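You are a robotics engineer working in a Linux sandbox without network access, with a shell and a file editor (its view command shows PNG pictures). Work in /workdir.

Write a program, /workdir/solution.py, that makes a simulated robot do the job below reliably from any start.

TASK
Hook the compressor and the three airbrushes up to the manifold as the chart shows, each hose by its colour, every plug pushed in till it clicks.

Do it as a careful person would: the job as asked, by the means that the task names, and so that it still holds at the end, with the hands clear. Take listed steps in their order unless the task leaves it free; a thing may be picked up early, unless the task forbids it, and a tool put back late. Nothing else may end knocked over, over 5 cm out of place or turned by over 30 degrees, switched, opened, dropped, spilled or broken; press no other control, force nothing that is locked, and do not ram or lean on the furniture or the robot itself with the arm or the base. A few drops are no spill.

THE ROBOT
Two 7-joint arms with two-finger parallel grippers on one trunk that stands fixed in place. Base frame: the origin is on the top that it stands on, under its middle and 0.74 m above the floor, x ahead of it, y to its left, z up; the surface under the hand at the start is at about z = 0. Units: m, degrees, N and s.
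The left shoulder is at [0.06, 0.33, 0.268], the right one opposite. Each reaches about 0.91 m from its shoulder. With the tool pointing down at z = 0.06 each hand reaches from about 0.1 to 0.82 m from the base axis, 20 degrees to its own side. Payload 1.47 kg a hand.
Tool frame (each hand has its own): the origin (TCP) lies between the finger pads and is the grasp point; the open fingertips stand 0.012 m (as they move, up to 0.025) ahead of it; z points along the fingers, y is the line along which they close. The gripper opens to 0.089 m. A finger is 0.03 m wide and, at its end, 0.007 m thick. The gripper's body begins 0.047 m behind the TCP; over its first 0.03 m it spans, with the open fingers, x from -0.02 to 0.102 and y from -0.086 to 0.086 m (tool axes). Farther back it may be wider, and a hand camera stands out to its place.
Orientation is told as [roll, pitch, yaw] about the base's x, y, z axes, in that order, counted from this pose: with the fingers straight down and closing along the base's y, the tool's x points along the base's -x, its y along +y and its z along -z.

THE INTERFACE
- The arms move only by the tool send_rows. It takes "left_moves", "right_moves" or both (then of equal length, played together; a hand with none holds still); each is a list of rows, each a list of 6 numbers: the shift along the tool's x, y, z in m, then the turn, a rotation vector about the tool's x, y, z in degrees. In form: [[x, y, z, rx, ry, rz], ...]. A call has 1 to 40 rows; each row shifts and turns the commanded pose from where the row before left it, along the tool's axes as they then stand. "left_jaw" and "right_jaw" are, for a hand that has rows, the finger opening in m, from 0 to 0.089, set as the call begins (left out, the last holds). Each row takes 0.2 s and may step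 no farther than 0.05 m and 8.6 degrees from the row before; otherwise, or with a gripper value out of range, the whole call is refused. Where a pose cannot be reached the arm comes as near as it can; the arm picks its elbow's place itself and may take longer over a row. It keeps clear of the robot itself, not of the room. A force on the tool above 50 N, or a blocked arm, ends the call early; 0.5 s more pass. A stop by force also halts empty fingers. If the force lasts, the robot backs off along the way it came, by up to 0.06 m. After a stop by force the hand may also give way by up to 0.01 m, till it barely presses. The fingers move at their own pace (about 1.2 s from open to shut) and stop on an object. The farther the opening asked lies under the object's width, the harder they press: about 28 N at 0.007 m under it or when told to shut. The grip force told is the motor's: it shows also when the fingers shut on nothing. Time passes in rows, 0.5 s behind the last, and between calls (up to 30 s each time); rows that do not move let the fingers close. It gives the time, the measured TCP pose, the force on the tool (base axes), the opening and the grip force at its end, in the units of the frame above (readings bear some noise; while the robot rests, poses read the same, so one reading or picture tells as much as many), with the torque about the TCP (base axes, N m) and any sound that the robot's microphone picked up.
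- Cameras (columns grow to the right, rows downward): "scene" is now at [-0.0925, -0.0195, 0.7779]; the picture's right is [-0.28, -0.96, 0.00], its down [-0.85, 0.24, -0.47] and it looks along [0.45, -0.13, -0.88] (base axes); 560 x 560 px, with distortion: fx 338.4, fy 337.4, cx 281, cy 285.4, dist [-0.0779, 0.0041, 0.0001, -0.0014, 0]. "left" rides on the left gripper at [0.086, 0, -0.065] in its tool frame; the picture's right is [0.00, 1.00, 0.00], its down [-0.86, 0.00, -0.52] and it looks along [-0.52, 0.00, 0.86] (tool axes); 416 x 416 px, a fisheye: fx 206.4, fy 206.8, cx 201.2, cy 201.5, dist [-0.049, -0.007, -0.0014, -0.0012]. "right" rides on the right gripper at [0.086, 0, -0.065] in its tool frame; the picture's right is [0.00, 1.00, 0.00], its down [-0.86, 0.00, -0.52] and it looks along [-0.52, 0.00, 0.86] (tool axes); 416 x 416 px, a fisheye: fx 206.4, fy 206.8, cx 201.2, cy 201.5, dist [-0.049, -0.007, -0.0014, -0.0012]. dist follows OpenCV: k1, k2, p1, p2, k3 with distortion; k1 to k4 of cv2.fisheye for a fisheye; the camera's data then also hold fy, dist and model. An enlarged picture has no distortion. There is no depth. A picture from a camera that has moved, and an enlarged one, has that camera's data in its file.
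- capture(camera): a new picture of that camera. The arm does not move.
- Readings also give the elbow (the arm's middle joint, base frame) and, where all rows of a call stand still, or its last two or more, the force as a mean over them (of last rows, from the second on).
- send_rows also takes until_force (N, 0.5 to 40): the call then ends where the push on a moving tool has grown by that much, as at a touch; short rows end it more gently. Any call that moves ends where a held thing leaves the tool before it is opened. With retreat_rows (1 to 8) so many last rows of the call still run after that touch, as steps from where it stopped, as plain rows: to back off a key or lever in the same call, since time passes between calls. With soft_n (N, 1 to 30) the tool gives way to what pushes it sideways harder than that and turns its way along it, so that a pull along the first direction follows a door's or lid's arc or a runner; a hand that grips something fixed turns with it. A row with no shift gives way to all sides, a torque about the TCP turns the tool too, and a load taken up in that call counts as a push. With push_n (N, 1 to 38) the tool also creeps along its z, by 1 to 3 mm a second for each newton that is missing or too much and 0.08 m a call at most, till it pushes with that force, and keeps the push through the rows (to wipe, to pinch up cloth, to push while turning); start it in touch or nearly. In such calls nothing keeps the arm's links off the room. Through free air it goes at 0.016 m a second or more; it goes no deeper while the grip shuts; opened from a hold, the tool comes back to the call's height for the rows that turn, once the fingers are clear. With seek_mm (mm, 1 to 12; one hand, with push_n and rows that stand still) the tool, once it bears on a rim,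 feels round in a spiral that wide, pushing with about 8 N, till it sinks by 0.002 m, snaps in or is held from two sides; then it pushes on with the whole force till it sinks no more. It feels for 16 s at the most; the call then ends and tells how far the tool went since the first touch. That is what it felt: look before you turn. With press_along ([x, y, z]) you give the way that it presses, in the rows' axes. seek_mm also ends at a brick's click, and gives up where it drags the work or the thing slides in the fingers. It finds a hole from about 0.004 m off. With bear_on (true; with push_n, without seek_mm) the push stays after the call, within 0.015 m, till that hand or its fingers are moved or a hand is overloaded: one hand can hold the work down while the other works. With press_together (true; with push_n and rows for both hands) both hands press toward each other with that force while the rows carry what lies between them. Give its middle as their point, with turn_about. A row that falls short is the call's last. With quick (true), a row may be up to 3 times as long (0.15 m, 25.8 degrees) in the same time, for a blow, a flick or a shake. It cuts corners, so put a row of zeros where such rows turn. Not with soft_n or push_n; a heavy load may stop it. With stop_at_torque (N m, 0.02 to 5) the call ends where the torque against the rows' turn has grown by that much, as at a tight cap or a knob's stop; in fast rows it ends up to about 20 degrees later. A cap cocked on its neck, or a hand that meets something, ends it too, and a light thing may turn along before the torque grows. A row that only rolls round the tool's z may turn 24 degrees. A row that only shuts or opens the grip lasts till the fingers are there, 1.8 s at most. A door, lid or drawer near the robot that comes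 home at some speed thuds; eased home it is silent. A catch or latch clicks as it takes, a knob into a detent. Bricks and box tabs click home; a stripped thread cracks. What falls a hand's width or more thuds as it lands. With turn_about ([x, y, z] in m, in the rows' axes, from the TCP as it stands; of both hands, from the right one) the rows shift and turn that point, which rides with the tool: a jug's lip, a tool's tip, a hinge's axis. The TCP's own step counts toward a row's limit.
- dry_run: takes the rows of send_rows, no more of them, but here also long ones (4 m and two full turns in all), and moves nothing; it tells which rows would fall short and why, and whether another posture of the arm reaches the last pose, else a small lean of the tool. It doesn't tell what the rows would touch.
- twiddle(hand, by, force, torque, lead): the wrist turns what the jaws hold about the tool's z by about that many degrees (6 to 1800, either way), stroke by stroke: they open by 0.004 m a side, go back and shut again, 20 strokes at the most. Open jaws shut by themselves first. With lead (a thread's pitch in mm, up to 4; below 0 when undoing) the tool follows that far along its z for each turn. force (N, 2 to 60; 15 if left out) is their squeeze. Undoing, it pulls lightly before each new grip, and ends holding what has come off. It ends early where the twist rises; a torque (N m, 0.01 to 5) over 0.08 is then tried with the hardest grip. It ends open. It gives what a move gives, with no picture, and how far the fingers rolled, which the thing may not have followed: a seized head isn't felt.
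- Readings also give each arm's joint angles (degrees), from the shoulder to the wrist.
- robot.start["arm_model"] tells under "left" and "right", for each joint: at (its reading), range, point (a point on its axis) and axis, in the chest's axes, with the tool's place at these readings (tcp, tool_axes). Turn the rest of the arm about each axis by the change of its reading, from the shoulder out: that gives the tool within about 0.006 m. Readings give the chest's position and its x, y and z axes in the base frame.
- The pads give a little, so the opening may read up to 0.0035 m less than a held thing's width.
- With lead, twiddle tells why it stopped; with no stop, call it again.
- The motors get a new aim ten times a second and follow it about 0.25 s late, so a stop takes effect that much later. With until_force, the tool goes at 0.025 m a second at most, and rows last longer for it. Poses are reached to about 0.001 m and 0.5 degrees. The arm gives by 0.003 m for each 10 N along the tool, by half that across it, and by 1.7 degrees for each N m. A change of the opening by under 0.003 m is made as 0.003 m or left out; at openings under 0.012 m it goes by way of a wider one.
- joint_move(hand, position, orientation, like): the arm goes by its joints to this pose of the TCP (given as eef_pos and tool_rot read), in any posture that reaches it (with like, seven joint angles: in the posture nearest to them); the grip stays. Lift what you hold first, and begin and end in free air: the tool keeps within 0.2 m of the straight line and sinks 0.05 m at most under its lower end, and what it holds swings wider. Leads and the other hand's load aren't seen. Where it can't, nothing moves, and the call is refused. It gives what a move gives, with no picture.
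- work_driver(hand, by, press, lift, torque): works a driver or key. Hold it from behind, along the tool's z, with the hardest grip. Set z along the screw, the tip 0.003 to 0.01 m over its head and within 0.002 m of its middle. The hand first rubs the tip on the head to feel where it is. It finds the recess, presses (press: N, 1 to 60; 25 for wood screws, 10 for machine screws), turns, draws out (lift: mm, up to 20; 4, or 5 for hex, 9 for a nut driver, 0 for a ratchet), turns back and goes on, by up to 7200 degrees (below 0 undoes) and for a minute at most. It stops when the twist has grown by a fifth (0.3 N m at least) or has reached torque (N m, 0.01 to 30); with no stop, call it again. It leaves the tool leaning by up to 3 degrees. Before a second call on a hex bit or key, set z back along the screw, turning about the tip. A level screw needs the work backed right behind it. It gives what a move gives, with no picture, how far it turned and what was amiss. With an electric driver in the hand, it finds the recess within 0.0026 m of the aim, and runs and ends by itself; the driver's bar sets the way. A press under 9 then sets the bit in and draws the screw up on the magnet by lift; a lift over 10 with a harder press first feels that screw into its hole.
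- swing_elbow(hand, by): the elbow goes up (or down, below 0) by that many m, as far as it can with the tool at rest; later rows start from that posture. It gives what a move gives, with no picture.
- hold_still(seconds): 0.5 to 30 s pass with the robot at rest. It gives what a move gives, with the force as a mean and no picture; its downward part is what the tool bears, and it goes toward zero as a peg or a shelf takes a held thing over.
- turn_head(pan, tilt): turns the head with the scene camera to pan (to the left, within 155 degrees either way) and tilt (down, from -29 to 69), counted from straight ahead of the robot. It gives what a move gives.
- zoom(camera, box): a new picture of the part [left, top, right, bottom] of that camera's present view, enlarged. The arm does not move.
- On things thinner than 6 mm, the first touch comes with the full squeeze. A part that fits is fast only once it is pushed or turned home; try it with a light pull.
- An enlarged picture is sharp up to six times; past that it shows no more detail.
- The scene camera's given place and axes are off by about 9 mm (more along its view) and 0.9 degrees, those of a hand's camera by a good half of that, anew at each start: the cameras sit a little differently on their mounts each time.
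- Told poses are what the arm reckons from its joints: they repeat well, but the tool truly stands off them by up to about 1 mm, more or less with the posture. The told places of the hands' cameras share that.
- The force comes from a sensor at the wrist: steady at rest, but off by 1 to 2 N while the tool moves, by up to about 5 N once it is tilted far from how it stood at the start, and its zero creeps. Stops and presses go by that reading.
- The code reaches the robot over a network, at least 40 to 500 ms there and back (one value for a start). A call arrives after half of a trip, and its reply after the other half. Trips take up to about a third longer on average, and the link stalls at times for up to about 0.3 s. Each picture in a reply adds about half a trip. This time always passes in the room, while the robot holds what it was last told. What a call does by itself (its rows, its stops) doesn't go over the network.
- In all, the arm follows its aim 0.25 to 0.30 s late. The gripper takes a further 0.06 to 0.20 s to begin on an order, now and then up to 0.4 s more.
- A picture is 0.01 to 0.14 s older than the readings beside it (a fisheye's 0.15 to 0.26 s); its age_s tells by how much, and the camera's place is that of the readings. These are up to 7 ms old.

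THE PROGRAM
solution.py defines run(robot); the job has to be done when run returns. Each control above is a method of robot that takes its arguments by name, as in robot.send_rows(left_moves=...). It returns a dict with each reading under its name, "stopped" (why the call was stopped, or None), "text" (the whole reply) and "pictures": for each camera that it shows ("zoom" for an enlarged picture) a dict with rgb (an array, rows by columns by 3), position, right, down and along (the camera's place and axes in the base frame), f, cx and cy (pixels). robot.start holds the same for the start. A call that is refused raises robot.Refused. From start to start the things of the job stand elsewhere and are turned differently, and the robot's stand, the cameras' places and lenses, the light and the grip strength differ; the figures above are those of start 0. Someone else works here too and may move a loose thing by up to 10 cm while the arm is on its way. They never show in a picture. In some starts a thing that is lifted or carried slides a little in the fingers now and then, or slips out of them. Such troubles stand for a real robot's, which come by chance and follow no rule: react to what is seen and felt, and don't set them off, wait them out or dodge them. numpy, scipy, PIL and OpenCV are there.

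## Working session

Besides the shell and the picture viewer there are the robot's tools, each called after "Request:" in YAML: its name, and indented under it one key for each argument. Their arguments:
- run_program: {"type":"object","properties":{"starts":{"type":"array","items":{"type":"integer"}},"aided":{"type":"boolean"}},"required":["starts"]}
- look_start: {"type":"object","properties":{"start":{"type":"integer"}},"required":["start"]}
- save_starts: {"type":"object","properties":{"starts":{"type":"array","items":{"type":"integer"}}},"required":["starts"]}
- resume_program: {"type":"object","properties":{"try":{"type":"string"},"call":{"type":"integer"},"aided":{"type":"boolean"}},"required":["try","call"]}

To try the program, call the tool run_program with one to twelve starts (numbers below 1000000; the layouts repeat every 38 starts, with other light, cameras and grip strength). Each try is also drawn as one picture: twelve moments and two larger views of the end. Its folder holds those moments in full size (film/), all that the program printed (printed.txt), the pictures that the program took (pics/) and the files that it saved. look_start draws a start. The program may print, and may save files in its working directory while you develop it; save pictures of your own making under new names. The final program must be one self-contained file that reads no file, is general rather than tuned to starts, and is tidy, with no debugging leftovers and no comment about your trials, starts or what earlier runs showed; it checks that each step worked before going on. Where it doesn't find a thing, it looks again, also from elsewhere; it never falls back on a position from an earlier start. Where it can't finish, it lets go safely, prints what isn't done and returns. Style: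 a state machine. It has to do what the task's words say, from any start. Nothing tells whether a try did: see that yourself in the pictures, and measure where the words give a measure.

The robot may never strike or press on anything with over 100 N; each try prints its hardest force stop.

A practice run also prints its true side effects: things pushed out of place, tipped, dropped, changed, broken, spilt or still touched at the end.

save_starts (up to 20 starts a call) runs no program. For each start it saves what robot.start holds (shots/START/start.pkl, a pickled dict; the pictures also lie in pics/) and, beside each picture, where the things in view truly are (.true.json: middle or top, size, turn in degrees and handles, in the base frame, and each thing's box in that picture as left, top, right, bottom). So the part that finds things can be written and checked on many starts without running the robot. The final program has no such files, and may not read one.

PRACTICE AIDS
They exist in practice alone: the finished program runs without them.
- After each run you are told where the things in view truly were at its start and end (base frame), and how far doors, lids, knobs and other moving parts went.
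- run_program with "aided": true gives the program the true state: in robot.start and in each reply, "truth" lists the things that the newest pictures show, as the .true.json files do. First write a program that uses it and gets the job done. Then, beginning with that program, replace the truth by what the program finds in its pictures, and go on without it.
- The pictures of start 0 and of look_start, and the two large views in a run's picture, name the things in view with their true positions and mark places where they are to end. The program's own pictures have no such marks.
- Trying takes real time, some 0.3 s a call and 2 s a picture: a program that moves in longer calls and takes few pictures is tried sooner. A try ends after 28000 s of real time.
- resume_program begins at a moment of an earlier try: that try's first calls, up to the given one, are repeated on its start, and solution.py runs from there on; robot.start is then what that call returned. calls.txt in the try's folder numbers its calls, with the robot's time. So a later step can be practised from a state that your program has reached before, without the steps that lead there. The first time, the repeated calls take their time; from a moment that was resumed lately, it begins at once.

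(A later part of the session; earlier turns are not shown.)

```bash
cd /workdir; mkdir -p dev; cat > dev/base.py <<'EOF'
import math
import numpy as np
import cv2
from scipy.spatial.transform import Rotation as Rot

DOWN = np.diag([-1.0, 1.0, -1.0])

def rpy(roll=0.0, pitch=0.0, yaw=0.0):
    return Rot.from_euler('xyz', [roll, pitch, yaw], degrees=True).as_matrix() @ DOWN

def to_rpy(R):
    return Rot.from_matrix(R @ DOWN).as_euler('xyz', degrees=True)

class Arm:
    def __init__(s, robot):
        s.robot = robot
        s.last = robot.start
        s.cmd = {h: (np.array(robot.start[h + '_eef_pos']), rpy(*robot.start[h + '_tool_rot'])) for h in ('left', 'right')}
    def pose(s, h):
        return np.array(s.last[h + '_eef_pos']), rpy(*s.last[h + '_tool_rot'])
    def rows(s, h, way, step=0.045, turn=8.0):
        p, R = s.pose(h)
        out = []
        for q, S in way:
            q = np.array(q, float)
            rv = Rot.from_matrix(R.T @ S).as_rotvec(degrees=True)
            n = max(1, math.ceil(np.linalg.norm(q - p) / step), math.ceil(np.linalg.norm(rv) / turn))
            d = (q - p) / n
            dR = Rot.from_rotvec(rv / n, degrees=True).as_matrix()
            for i in range(n):
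                out.append([float(x) for x in list(R.T @ d) + list(rv / n)])
                R = R @ dR
            p = q
        return out
    def go(s, h, way, jaw=None, step=0.045, turn=8.0, hold=0, **kw):
        rows = s.rows(h, way, step, turn) + [[0.0] * 6] * hold
        for i in range(0, len(rows), 40):
            a = {h + '_moves': rows[i:i + 40]}
            if jaw is not None: a[h + '_jaw'] = jaw
            s.last = s.robot.send_rows(**a, **kw)
            if s.last['stopped']:
                print('STOP', s.last['stopped']); break
        return s.last
EOF
cat > dev/explore1.py <<'EOF'
import pickle
def run(robot):
    A = Arm(robot)
    print([k for k in dir(robot) if not k.startswith('_')])
    P = {}
    r = A.go('left', [((0.3, 0.45, 0.33), rpy())])
    print(r['text']); print(list(r.keys()), list(r['pictures']))
    r = A.go('right', [((0.3, -0.55, 0.33), rpy())])
    r = robot.turn_head(pan=-10, tilt=55)
    print(r['text'], list(r['pictures']))
    r = robot.capture(camera='scene'); print(r['text'])
    P['scene'] = r['pictures']
    for i, b in enumerate([[120,130,240,250],[200,140,320,260],[290,120,410,240],[170,20,390,240]]):
        r = robot.zoom(camera='scene', box=b); print(r['text'])
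        P['z%d' % i] = r['pictures']
    r = A.go('right', [((0.36, -0.355, 0.22), rpy(0,-20,0))])
    r = robot.capture(camera='right'); P['r0'] = r['pictures']
    r = robot.zoom(camera='right', box=[110,90,310,290]); P['r0z'] = r['pictures']; print(r['text'])
    r = A.go('right', [((0.36, -0.355, 0.12), rpy(0,-30,0))])
    r = robot.capture(camera='right'); P['r1'] = r['pictures']
    r = robot.zoom(camera='right', box=[110,90,310,290]); P['r1z'] = r['pictures']
    r = A.go('right', [((0.33, -0.5, 0.14), rpy(0,-30,0)), ((0.46, -0.58, 0.12), rpy(0,-30,80))])
    r = robot.capture(camera='right'); P['r2'] = r['pictures']
    r = robot.zoom(camera='right', box=[110,90,310,290]); P['r2z'] = r['pictures']
    r = A.go('left', [((0.38, -0.05, 0.10), rpy(0,-20,0))])
    r = robot.capture(camera='left'); P['l0'] = r['pictures']
    r = robot.zoom(camera='left', box=[90,70,330,310]); P['l0z'] = r['pictures']
    r = A.go('left', [((0.38, 0.16, 0.10), rpy(0,-20,0))])
    r = robot.capture(camera='left'); P['l1'] = r['pictures']
    r = robot.zoom(camera='left', box=[110,90,310,290]); P['l1z'] = r['pictures']
    r = A.go('left', [((0.299, 0.171, 0.06), rpy(0,0,90))])
    r = robot.capture(camera='left'); P['l2'] = r['pictures']
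    r = robot.zoom(camera='left', box=[130,130,270,270]); P['l2z'] = r['pictures']
    print(r['text'])
    pickle.dump(P, open('P.pkl', 'wb'))
EOF
cat dev/base.py dev/explore1.py > solution.py
```

```text
(no output)
```

Request:
run_program:
  starts: [0]
  aided: true

```text
start 0: the program ran to its end; ended at 23 s after 26 calls; force stops 0; side effects: none; picture: runs/003_start0/film.png
truly, at the start (base frame, m): black airbrush hose middle [0.306, -0.003, 0.006]; black hose plug middle [0.404, 0.192, 0.007], turned -17.0 degrees; black hose plug middle [0.151, -0.157, 0.008], turned -64.0 degrees; pink airbrush hose middle [0.333, -0.123, 0.004]; pink hose plug middle [0.299, 0.171, 0.007], turned 7.0 degrees; pink hose plug middle [0.369, -0.417, 0.007], turned 2.0 degrees; blue airbrush hose middle [0.327, -0.283, 0.005]; blue hose plug middle [0.395, 0.005, 0.007], turned -9.0 degrees; blue hose plug middle [0.291, -0.575, 0.007], turned 6.0 degrees; teal airbrush hose middle [0.202, -0.104, 0.003]; teal hose plug middle [0.185, 0.239, 0.007], turned 3.0 degrees; teal hose plug middle [0.219, -0.447, 0.007], turned 3.0 degrees; pink airbrush middle [0.468, -0.27, 0.103], turned -90.0 degrees; blue airbrush middle [0.468, -0.355, 0.103], turned -90.0 degrees; hook-up chart middle [0.608, -0.23, 0.188], turned -93.0 degrees; teal airbrush middle [0.468, -0.44, 0.103], turned -90.0 degrees
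truly, at the end (base frame, m): black airbrush hose middle [0.306, -0.003, 0.006]; black hose plug middle [0.404, 0.192, 0.007], turned -17.0 degrees; black hose plug middle [0.151, -0.157, 0.008], turned -64.0 degrees; pink airbrush hose middle [0.333, -0.123, 0.004]; pink hose plug middle [0.299, 0.171, 0.007], turned 7.0 degrees; pink hose plug middle [0.369, -0.417, 0.007], turned 2.0 degrees; blue airbrush hose middle [0.327, -0.283, 0.005]; blue hose plug middle [0.395, 0.005, 0.007], turned -9.0 degrees; blue hose plug middle [0.291, -0.575, 0.007], turned 6.0 degrees; teal airbrush hose middle [0.202, -0.104, 0.003]; teal hose plug middle [0.185, 0.239, 0.007], turned 3.0 degrees; teal hose plug middle [0.219, -0.447, 0.007], turned 3.0 degrees; teal airbrush middle [0.468, -0.44, 0.103], turned -90.0 degrees; blue airbrush middle [0.468, -0.355, 0.103], turned -90.0 degrees; pink airbrush middle [0.468, -0.27, 0.103], turned -90.0 degrees; bench compressor middle [0.621, 0.13, 0.061], turned -90.0 degrees
 0.0]
left_width: 0.0889
left_grasp_force: 0.0
left_joint angles: [31.9, -53.1, -29.0, 135.4, -22.9, 93.8, -168.4]
left_elbow: [-0.1019, 0.461, 0.481]
right_eef_pos: [0.3734, -0.2729, 0.3451]
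right_tool_rot: [0.0, 0.0, 0.0]
right_force: [-0.2, -0.1, -0.1]
right_torque: [0.0, -0.04, 0.0]
right_width: 0.0889
right_grasp_force: 0.1
right_joint angles: [72.6, -46.2, -39.7, 124.4, -27.5, 93.9, -139.3]
right_elbow: [0.037, -0.515, 0.5002]
left joints allow a turn about the tool's z of: [80.0, -360.0]
the left forearm leant on something, up to 91 N
chest position: [0.0, 0.0001, 0.2681]
chest axes: [[1.0, 0.0, 0.0], [0.0, 1.0, 0.0], [0.0, 0.0, 1.0]]
head pan, tilt: [-16.0, 62.1]
hardest press of base, trunk or arm so far: 86 N
stops so far: 1
stopped in row 10 (left hand): the arm was blocked (forearm on something outside); the commanded pose is now the measured one
['stopped', 'text', 'clock', 'left_eef_pos', 'left_tool_rot', 'left_force', 'left_torque', 'left_width', 'left_grasp_force', 'left_joint angles', 'left_elbow', 'right_eef_pos', 'right_tool_rot', 'right_force', 'right_torque', 'right_width', 'right_grasp_force', 'right_joint angles', 'right_elbow', "left joints allow a turn about the tool's z of", 'the left forearm leant on something, up to 91 N', 'chest position', 'chest axes', 'head pan, tilt', 'hardest press of base, trunk or arm so far', 'stops so far', 'stopped in row 10 (left hand)', 'truth', 'pictures'] []
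clock: 7.5
left_eef_pos: [0.308, 0.405, 0.3266]
left_tool_rot: [0.1, 0.2, -0.4]
left_force: [-0.1, 0.0, -0.3]
left_torque: [-0.01, -0.02, 0.0]
left_width: 0.0889
left_grasp_force: 0.2
left_joint angles: [32.0, -53.1, -29.0, 135.4, -22.9, 93.8, -168.4]
left_elbow: [-0.1019, 0.461, 0.481]
right_eef_pos: [0.3014, -0.5495, 0.3297]
right_tool_rot: [0.0, 0.0, 0.1]
right_force: [-0.3, -0.1, 0.0]
right_torque: [0.01, -0.04, -0.01]
right_width: 0.0889
right_grasp_force: 0.0
right_joint angles: [52.0, -71.5, -45.9, 122.3, -47.6, 112.8, -169.2]
right_elbow: [-0.0741, -0.563, 0.395]
chest position: [0.0, 0.0001, 0.2681]
chest axes: [[1.0, 0.0, 0.0], [0.0, 1.0, 0.0], [0.0, 0.0, 1.0]]
head pan, tilt: [-10.0, 55.0]
hardest press of base, trunk or arm so far: 86 N
stops so far: 1 []
taken
4.45 times; it has an f, cx and cy of its own
4.55 times; it has an f, cx and cy of its own
4.45 times; it has an f, cx and cy of its own
2.35 times; it has an f, cx and cy of its own
1.62 times; it has an f, cx and cy of its own
2.70 times; it has an f, cx and cy of its own
```

```bash
cd /workdir; ls runs/003_start0 runs/003_start0/pics runs/003_start0/film; cat runs/003_start0/calls.txt | cut -c1-200; head -20 runs/003_start0/printed.txt
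```

```text
runs/003_start0:
P.pkl
calls.txt
film
film.png
pics
printed.txt
solution.py

runs/003_start0/film:
00_0s.png
01_0s.png
02_6s.png
03_6s.png
04_8s.png
05_8s.png
06_14s.png
07_14s.png
08_20s.png
09_20s.png
10_23s.png
11_23s.png

runs/003_start0/pics:
000_left.json
000_left.png
000_right.json
000_right.png
000_scene.json
000_scene.png
005_scene.json
005_scene.png
006_zoom.json
006_zoom.png
007_zoom.json
007_zoom.png
008_zoom.json
008_zoom.png
009_zoom.json
009_zoom.png
011_right.json
011_right.png
012_zoom.json
012_zoom.png
014_right.json
014_right.png
015_zoom.json
015_zoom.png
018_right.json
018_right.png
019_zoom.json
019_zoom.png
021_left.json
021_left.png
022_zoom.json
022_zoom.png
025_left.json
025_left.png
026_zoom.json
026_zoom.png
028_left.json
028_left.png
029_zoom.json
029_zoom.png
1 3.5 s send_rows
2 6.3 s send_rows
3 7.5 s turn_head
4 7.5 s capture
5 7.6 s zoom
6 7.7 s zoom
7 7.8 s zoom
8 8.0 s zoom
9 10.7 s send_rows
10 10.8 s capture
11 10.8 s zoom
12 12.1 s send_rows
13 12.2 s capture
14 12.3 s zoom
15 14.1 s send_rows
16 14.1 s capture
17 14.2 s zoom
18 17.3 s send_rows
19 17.3 s capture
20 17.4 s zoom
21 19.9 s send_rows
22 20.0 s capture
23 20.1 s zoom
24 23.2 s send_rows
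25 23.2 s capture
26 23.4 s zoom
['Refused', 'start']
STOP stopped in row 10 (left hand): the arm was blocked (forearm on something outside); the commanded pose is now the measured one
clock: 3.5
left_eef_pos: [0.3081, 0.405, 0.3267]
left_tool_rot: [0.1, 0.1, -0.4]
left_force: [-0.1, 0.0, -0.2]
left_torque: [0.0, -0.01, 0.0]
left_width: 0.0889
left_grasp_force: 0.0
left_joint angles: [31.9, -53.1, -29.0, 135.4, -22.9, 93.8, -168.4]
left_elbow: [-0.1019, 0.461, 0.481]
right_eef_pos: [0.3734, -0.2729, 0.3451]
right_tool_rot: [0.0, 0.0, 0.0]
right_force: [-0.2, -0.1, -0.1]
right_torque: [0.0, -0.04, 0.0]
right_width: 0.0889
right_grasp_force: 0.1
right_joint angles: [72.6, -46.2, -39.7, 124.4, -27.5, 93.9, -139.3]
right_elbow: [0.037, -0.515, 0.5002]
left joints allow a turn about the tool's z of: [80.0, -360.0]
```

View /workdir/runs/003_start0/film.png

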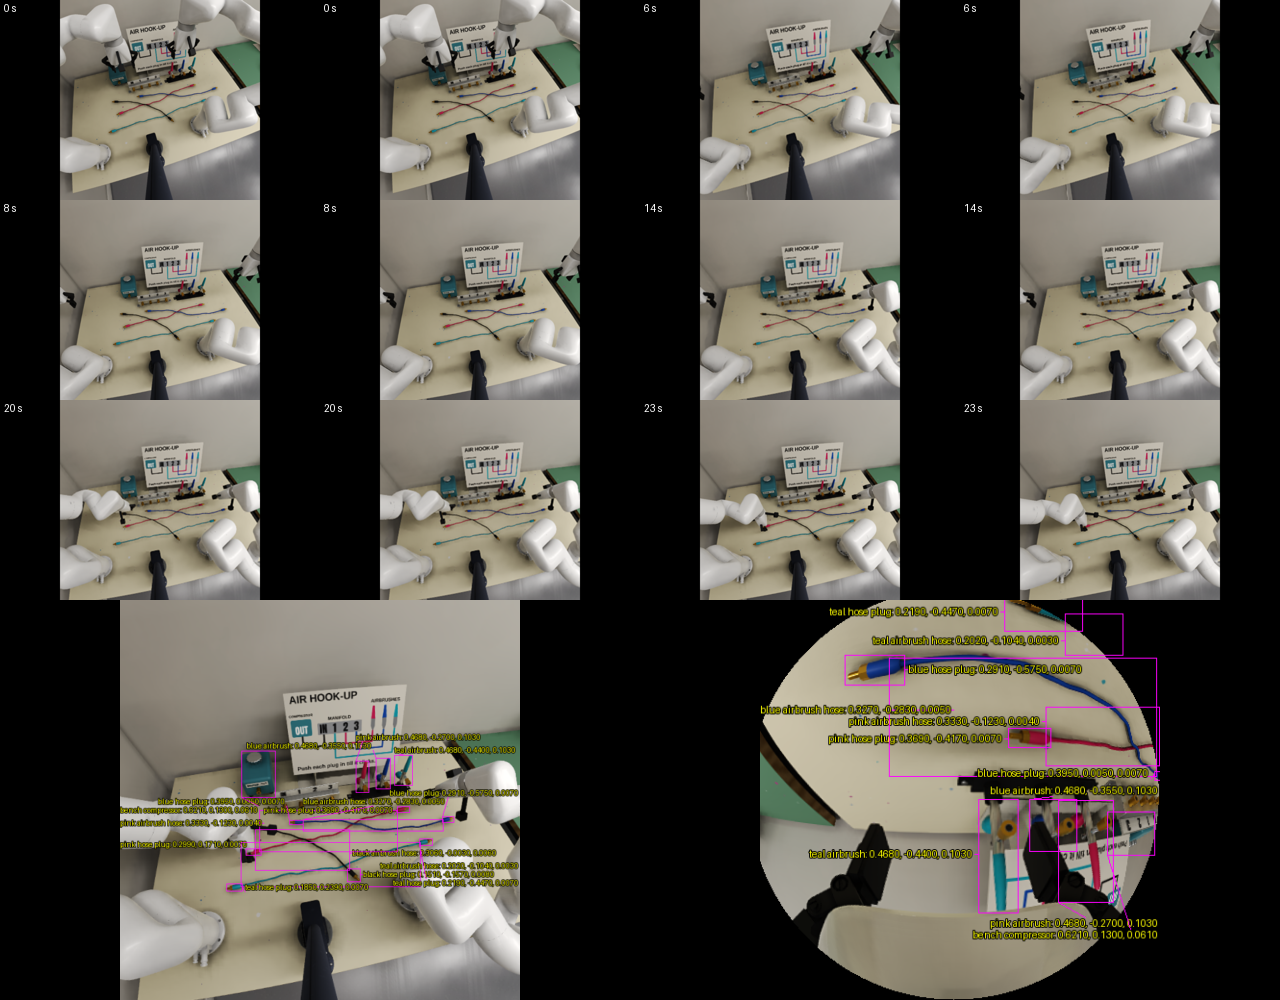

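```bash
cd /workdir; grep -n -i "stop\|leant" runs/003_start0/printed.txt | cut -c1-250; tail -25 runs/003_start0/printed.txt; python3 -c "
import cv2,numpy as np
d='runs/003_start0/pics/'
def L(n): 
    im=cv2.imread(d+n+'.png'); print(n,im.shape); return cv2.resize(im,(560,560),interpolation=cv2.INTER_CUBIC)
cv2.imwrite('v/a.png',np.vstack([np.hstack([L('005_scene'),L('006_zoom'),L('007_zoom')]),np.hstack([L('008_zoom'),L('009_zoom'),L('012_zoom')])]))
cv2.imwrite('v/b.png',np.vstack([np.hstack([L('014_right'),L('015_zoom'),L('019_zoom')]),np.hstack([L('022_zoom'),L('026_zoom'),L('029_zoom')])]))
"
```

```text
2:STOP stopped in row 10 (left hand): the arm was blocked (forearm on something outside); the commanded pose is now the measured one
21:the left forearm leant on something, up to 91 N
26:stops so far: 1
27:stopped in row 10 (left hand): the arm was blocked (forearm on something outside); the commanded pose is now the measured one
28:['stopped', 'text', 'clock', 'left_eef_pos', 'left_tool_rot', 'left_force', 'left_torque', 'left_width', 'left_grasp_force', 'left_joint angles', 'left_elbow', 'right_eef_pos', 'right_tool_rot', 'right_force', 'right_torque', 'right_width', 'right
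50:stops so far: 1 []
left_torque: [-0.01, -0.02, 0.0]
left_width: 0.0889
left_grasp_force: 0.2
left_joint angles: [32.0, -53.1, -29.0, 135.4, -22.9, 93.8, -168.4]
left_elbow: [-0.1019, 0.461, 0.481]
right_eef_pos: [0.3014, -0.5495, 0.3297]
right_tool_rot: [0.0, 0.0, 0.1]
right_force: [-0.3, -0.1, 0.0]
right_torque: [0.01, -0.04, -0.01]
right_width: 0.0889
right_grasp_force: 0.0
right_joint angles: [52.0, -71.5, -45.9, 122.3, -47.6, 112.8, -169.2]
right_elbow: [-0.0741, -0.563, 0.395]
chest position: [0.0, 0.0001, 0.2681]
chest axes: [[1.0, 0.0, 0.0], [0.0, 1.0, 0.0], [0.0, 0.0, 1.0]]
head pan, tilt: [-10.0, 55.0]
hardest press of base, trunk or arm so far: 86 N
stops so far: 1 []
taken
4.45 times; it has an f, cx and cy of its own
4.55 times; it has an f, cx and cy of its own
4.45 times; it has an f, cx and cy of its own
2.35 times; it has an f, cx and cy of its own
1.62 times; it has an f, cx and cy of its own
2.70 times; it has an f, cx and cy of its own
005_scene (560, 560, 3)
006_zoom (560, 560, 3)
007_zoom (560, 560, 3)
008_zoom (560, 560, 3)
009_zoom (560, 560, 3)
012_zoom (416, 416, 3)
014_right (416, 416, 3)
015_zoom (416, 416, 3)
019_zoom (416, 416, 3)
022_zoom (416, 416, 3)
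026_zoom (416, 416, 3)
029_zoom (416, 416, 3)
```

View /workdir/v/a.png

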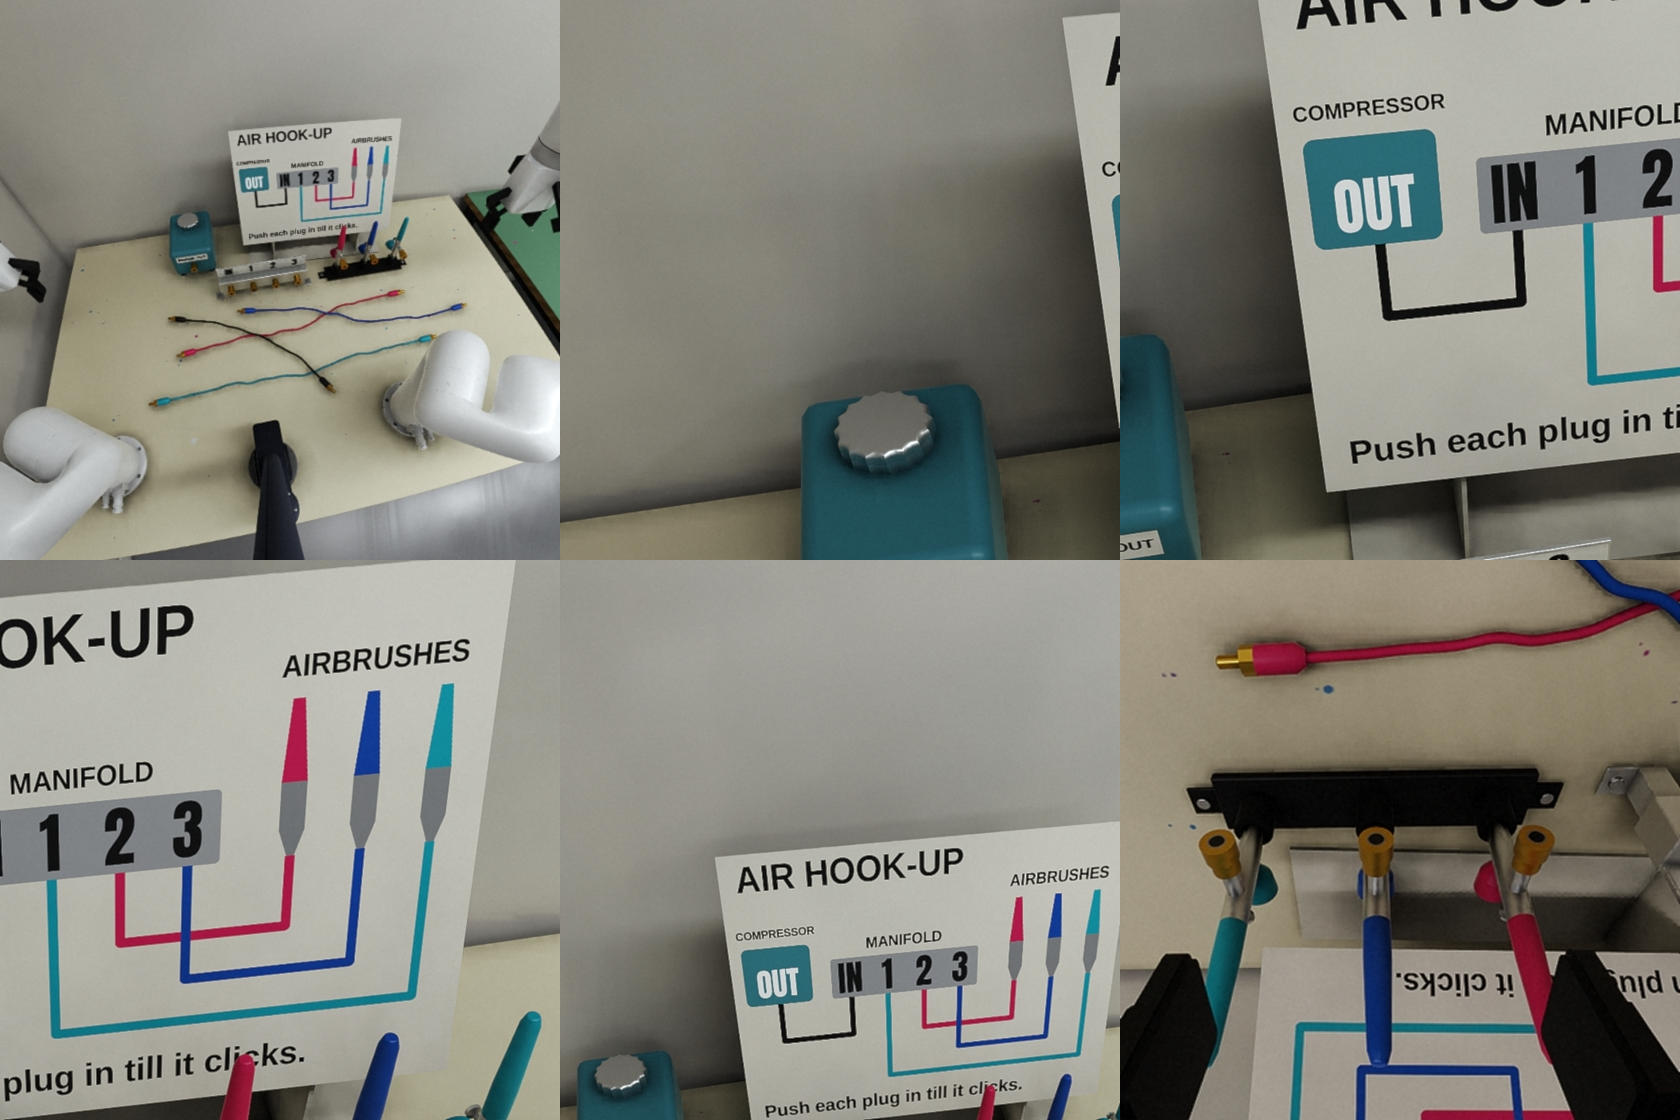

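View /workdir/v/b.png

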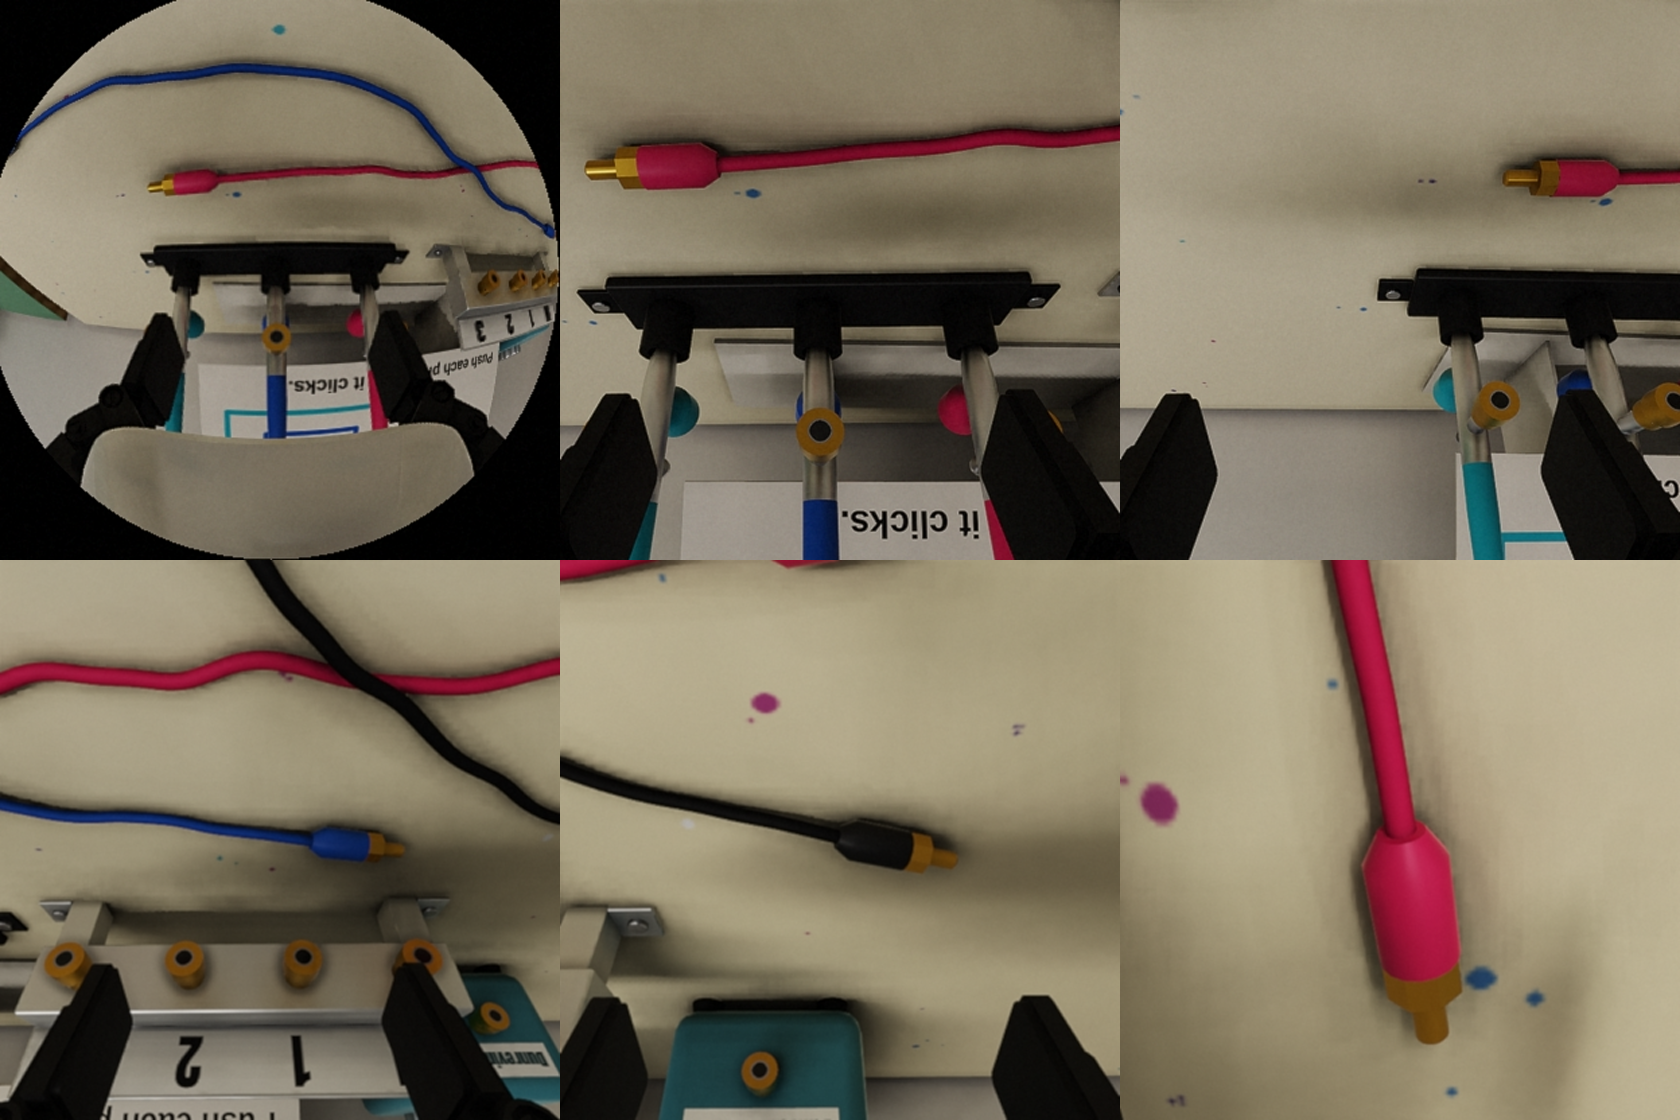

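```bash
cd /workdir; cat >> dev/base.py <<'EOF'

class Cam:
    def __init__(s, d):
        s.rgb = d.get('rgb'); s.p = np.array(d['position'], float)
        M = np.array([d['right'], d['down'], d['along']], float).T
        u, _, vt = np.linalg.svd(M); s.R = u @ vt
        s.f = d['f']; s.fy = d.get('fy', d['f']); s.cx = d['cx']; s.cy = d['cy']
        s.model = d.get('model'); s.dist = np.array(d['dist'], float) if d.get('dist') is not None else None
    def project(s, X):
        c = (np.asarray(X, float) - s.p) @ s.R
        if s.model == 'fisheye':
            r = np.hypot(c[..., 0], c[..., 1]) + 1e-12; t = np.arctan2(r, c[..., 2]); k = s.dist; t2 = t * t
            g = t * (1 + t2 * (k[0] + t2 * (k[1] + t2 * (k[2] + t2 * k[3])))) / r
            x, y = c[..., 0] * g, c[..., 1] * g
        else:
            x, y = c[..., 0] / c[..., 2], c[..., 1] / c[..., 2]
            if s.model == 'radial':
                k1, k2, p1, p2, k3 = s.dist; r2 = x * x + y * y; g = 1 + r2 * (k1 + r2 * (k2 + r2 * k3))
                x, y = x * g + 2 * p1 * x * y + p2 * (r2 + 2 * x * x), y * g + p1 * (r2 + 2 * y * y) + 2 * p2 * x * y
        return np.stack([s.f * x + s.cx, s.fy * y + s.cy], -1)
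    def ray(s, uv):
        uv = np.asarray(uv, float); sh = uv.shape[:-1]
        n = np.stack([(uv[..., 0] - s.cx) / s.f, (uv[..., 1] - s.cy) / s.fy], -1).reshape(-1, 1, 2)
        if s.model == 'fisheye': n = cv2.fisheye.undistortPoints(n, np.eye(3), s.dist)
        elif s.model == 'radial': n = cv2.undistortPoints(n, np.eye(3), s.dist)
        d = np.concatenate([n.reshape(-1, 2), np.ones((len(n), 1))], 1)
        d /= np.linalg.norm(d, axis=1, keepdims=True)
        return (d @ s.R.T).reshape(sh + (3,))
    def on_plane(s, uv, z=0.0):
        d = s.ray(uv)
        return s.p + d * ((z - s.p[2]) / d[..., 2])[..., None]
EOF
cat > dev/explore2.py <<'EOF'
import pickle
CAMP = np.array([0.086, 0, -0.065]); CAMA = np.array([-0.5175, 0, 0.8557])
def run(robot):
    A = Arm(robot)
    P = {}
    def short(r):
        return '\n'.join(l for l in r['text'].split('\n') if not l.split(':')[0].endswith(('_force','_torque','_width','axes','position','tilt')))
    def view(h, name, X, dist, pitch, yaw, half=50, via=None):
        R = rpy(0, pitch, yaw); X = np.array(X)
        p = X - R @ (CAMP + CAMA * dist)
        r = A.go(h, (via or []) + [(p, R)])
        print(name, np.round(p, 3), r[h + '_eef_pos'], r[h + '_tool_rot'], r[h + '_joint angles'], r[h + '_elbow'], r['text'].split('stops so far')[-1][-200:] if np.linalg.norm(p - r[h + '_eef_pos']) > 0.003 else '')
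        z = robot.zoom(camera=h, box=[201 - half, 201 - half, 201 + half, 201 + half])
        P[name] = dict(z['pictures']['zoom'], pos=r[h + '_eef_pos'], rot=r[h + '_tool_rot'], truth=z.get('truth'))
    robot.turn_head(pan=30, tilt=50)
    P['scene'] = robot.capture(camera='scene')['pictures']['scene']
    B = (0.425, -0.355, 0.105)
    view('right', 'ab0', B, 0.2, -30, 0, via=[((0.3, -0.33, 0.25), rpy(0, -20, 0))])
    view('right', 'ab1', B, 0.24, -10, 0)
    view('right', 'ab2', B, 0.22, -35, -35)
    view('right', 'ab3', B, 0.22, -35, 20, via=[((0.3, -0.33, 0.17), rpy(0, -30, 0))])
    view('right', 'ab4', (0.44, -0.27, 0.1), 0.22, -45, -80, via=[((0.3, -0.3, 0.2), rpy(0, -30, 0))])
    M = (0.475, -0.05, 0.055)
    view('right', 'm0', (0.48, 0.035, 0.055), 0.25, -35, -5, via=[((0.3, -0.15, 0.2), rpy(0, -30, -30))])
    A.go('right', [((0.3, -0.3, 0.25), rpy(0, -10, 0))])
    view('left', 'm1', M, 0.22, -25, 0, 70, via=[((0.33, 0.0, 0.25), rpy(0, -10, 0))])
    view('left', 'm2', M, 0.22, 0, 0, 70)
    view('left', 'm3', M, 0.24, -25, -25, 70)
    view('left', 'm4', M, 0.24, -25, 40, 70)
    C = (0.52, 0.13, 0.045)
    view('left', 'c0', C, 0.22, -30, 0, via=[((0.33, 0.1, 0.2), rpy(0, -10, 0))])
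    view('left', 'c1', C, 0.24, 0, 0)
    view('left', 'c2', C, 0.24, -25, 40)
    view('left', 'c3', C, 0.24, -30, -25)
    pickle.dump(P, open('P.pkl', 'wb'))
EOF
cat dev/base.py dev/explore2.py > solution.py
```

```text
(no output)
```

Request:
run_program:
  starts: [0]
  aided: true

```text
start 0: the program ran to its end; ended at 35 s after 31 calls; force stops 0; side effects: none; picture: runs/004_start0/film.png
truly, at the start (base frame, m): black airbrush hose middle [0.306, -0.003, 0.006]; black hose plug middle [0.404, 0.192, 0.007], turned -17.0 degrees; black hose plug middle [0.151, -0.157, 0.008], turned -64.0 degrees; pink airbrush hose middle [0.333, -0.123, 0.004]; pink hose plug middle [0.299, 0.171, 0.007], turned 7.0 degrees; pink hose plug middle [0.369, -0.417, 0.007], turned 2.0 degrees; blue airbrush hose middle [0.327, -0.283, 0.005]; blue hose plug middle [0.395, 0.005, 0.007], turned -9.0 degrees; blue hose plug middle [0.291, -0.575, 0.007], turned 6.0 degrees; teal airbrush hose middle [0.202, -0.104, 0.003]; teal hose plug middle [0.185, 0.239, 0.007], turned 3.0 degrees; teal hose plug middle [0.219, -0.447, 0.007], turned 3.0 degrees; pink airbrush middle [0.468, -0.27, 0.103], turned -90.0 degrees; blue airbrush middle [0.468, -0.355, 0.103], turned -90.0 degrees; hook-up chart middle [0.608, -0.23, 0.188], turned -93.0 degrees; teal airbrush middle [0.468, -0.44, 0.103], turned -90.0 degrees
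truly, at the end (base frame, m): black airbrush hose middle [0.306, -0.003, 0.006]; black hose plug middle [0.404, 0.192, 0.007], turned -17.0 degrees; black hose plug middle [0.151, -0.157, 0.008], turned -64.0 degrees; pink airbrush hose middle [0.333, -0.123, 0.004]; pink hose plug middle [0.299, 0.171, 0.007], turned 7.0 degrees; pink hose plug middle [0.369, -0.417, 0.007], turned 2.0 degrees; blue airbrush hose middle [0.327, -0.283, 0.005]; blue hose plug middle [0.395, 0.005, 0.007], turned -9.0 degrees; blue hose plug middle [0.291, -0.575, 0.007], turned 6.0 degrees; teal airbrush hose middle [0.202, -0.104, 0.003]; teal hose plug middle [0.185, 0.239, 0.007], turned 3.0 degrees; teal hose plug middle [0.219, -0.447, 0.007], turned 3.0 degrees; bench compressor middle [0.621, 0.13, 0.061], turned -90.0 degrees; pink airbrush middle [0.468, -0.27, 0.103], turned -90.0 degrees; blue airbrush middle [0.468, -0.355, 0.103], turned -90.0 degrees; teal airbrush middle [0.468, -0.44, 0.103], turned -90.0 degrees
ab0 [ 0.357 -0.355  0.188] [0.3565, -0.3554, 0.1883] [-0.2, -29.8, 0.2] [43.2, -88.2, -52.3, 172.4, -71.1, 69.4, -140.1] [-0.1249, -0.5599, 0.3099] 
ab1 [ 0.363 -0.355  0.237] [0.3633, -0.3549, 0.237] [0.2, -10.2, 0.1] [61.1, -70.4, -46.7, 149.6, -49.7, 84.2, -140.4] [-0.0341, -0.58, 0.4001] 
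ab2 [ 0.348 -0.301  0.19 ] [0.3482, -0.3013, 0.1888] [0.1, -35.2, -35.3] [54.3, -58.2, -26.6, 169.6, -62.3, 68.7, -80.9] [-0.0521, -0.526, 0.4621] 
ab3 [ 0.337 -0.387  0.19 ] [0.3092, -0.3255, 0.1744] [-0.1, -30.4, -5.5] [57.1, -115.9, -47.4, 181.1, -74.4, 99.4, -124.8] [-0.0591, -0.585, 0.172] ight joints allow a turn about the tool's z of: [300.0, -50.0]
chest position: [0.0, 0.0001, 0.2681]
chest axes: [[1.0, 0.0001, 0.0], [-0.0001, 1.0, 0.0], [0.0, 0.0, 1.0]]
head pan, tilt: [30.0, 50.0]
ab4 [ 0.421 -0.165  0.167] [0.399, -0.1895, 0.1735] [-2.4, -42.4, -64.1] [88.2, -5.3, -42.6, 135.8, -43.6, 74.5, -46.4] [0.096, -0.3199, 0.5629] ght joints allow a turn about the tool's z of: [220.0, -130.0]
chest position: [0.0, 0.0001, 0.2681]
chest axes: [[1.0, 0.0001, 0.0], [-0.0001, 1.0, 0.0], [0.0, 0.0, 1.0]]
head pan, tilt: [30.0, 50.0]
m0 [0.36  0.046 0.152] [0.3594, 0.0452, 0.1516] [-0.3, -35.0, -4.8] [125.4, 4.5, -64.5, 134.5, -47.8, 38.9, -76.8] [0.072, -0.2651, 0.558] 
m1 [ 0.398 -0.05   0.155] [0.3977, -0.0497, 0.1558] [0.0, -24.8, -0.1] [33.4, 5.1, 20.7, 128.8, -37.6, 37.1, -97.7] [0.113, 0.273, 0.555] 
m2 [ 0.447 -0.05   0.178] [0.4469, -0.0505, 0.1779] [-0.1, 0.0, 0.0] [24.8, 17.5, 22.0, 104.5, -7.4, 59.3, -130.4] [0.1738, 0.2558, 0.5331] 
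m3 [ 0.39  -0.01   0.166] [0.3912, -0.0098, 0.1663] [0.2, -24.9, -25.3] [23.8, -6.5, 23.2, 143.3, -19.5, 20.6, -140.8] [0.065, 0.3048, 0.5651] 
m4 [ 0.403 -0.11   0.166] [0.403, -0.1101, 0.1656] [0.0, -25.2, 40.2] [38.2, 26.3, 28.0, 96.8, -38.6, 71.5, -58.9] [0.179, 0.2049, 0.5101] 
c0 [0.434 0.13  0.138] [0.4333, 0.1283, 0.1369] [-0.2, -30.0, 0.4] [0.9, -12.8, 28.4, 154.7, -39.9, 13.3, -112.3] [0.04, 0.3049, 0.564] 
c1 [0.482 0.13  0.185] [0.4813, 0.1308, 0.1856] [0.0, 0.0, -0.2] [13.9, 2.0, 11.5, 121.9, -0.4, 56.2, -154.5] [0.117, 0.3051, 0.5589] 
c2 [0.448 0.07  0.156] [0.4482, 0.0694, 0.156] [-0.2, -25.3, 40.0] [23.6, 3.7, 20.2, 128.0, -34.9, 50.8, -73.4] [0.1151, 0.286, 0.5568] 
c3 [0.426 0.174 0.147] [0.4261, 0.1729, 0.1476] [-0.3, -30.1, -25.0] [38.0, -20.1, -21.4, 164.1, -25.7, 5.4, -164.3] [0.0289, 0.379, 0.5599]
```

```bash
cd /workdir; cat > dev/util.py <<'EOF'
import cv2, numpy as np
def sheet(ims, path, cols=4, size=None, labels=None, bgr=False):
    out=[]
    for i,im in enumerate(ims):
        im=np.ascontiguousarray(im if bgr else im[:,:,::-1])
        if size: im=cv2.resize(im,size if isinstance(size,tuple) else (size,size),interpolation=cv2.INTER_AREA if im.shape[1]>(size[0] if isinstance(size,tuple) else size) else cv2.INTER_CUBIC)
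        if labels: cv2.putText(im,str(labels[i]),(4,16),0,0.5,(0,0,0),3); cv2.putText(im,str(labels[i]),(4,16),0,0.5,(0,255,255),1)
        out.append(im)
    while len(out)%cols: out.append(np.zeros_like(out[0]))
    cv2.imwrite(path,np.vstack([np.hstack(out[i:i+cols]) for i in range(0,len(out),cols)]))
EOF
python3 -c "
import sys; sys.path.insert(0,'dev')
from util import *; import pickle
P=pickle.load(open('runs/004_start0/P.pkl','rb'))
print({k:v for k,v in P['ab0'].items() if k not in('rgb','truth')})
sheet([p['rgb'] for p in P.values()],'v/a.png',4,416,list(P))
"
```

```text
{'position': array([ 0.2495, -0.3548,  0.2018]), 'right': array([-0.0027,  1.    , -0.0019]), 'down': array([0.4852, 0.003 , 0.8743]), 'along': array([ 0.8743,  0.0015, -0.4852]), 'f': 820.0, 'cx': 208.7, 'cy': 210.0, 'age_s': 0.244, 'pos': [0.3565, -0.3554, 0.1883], 'rot': [-0.2, -29.8, 0.2]}
```

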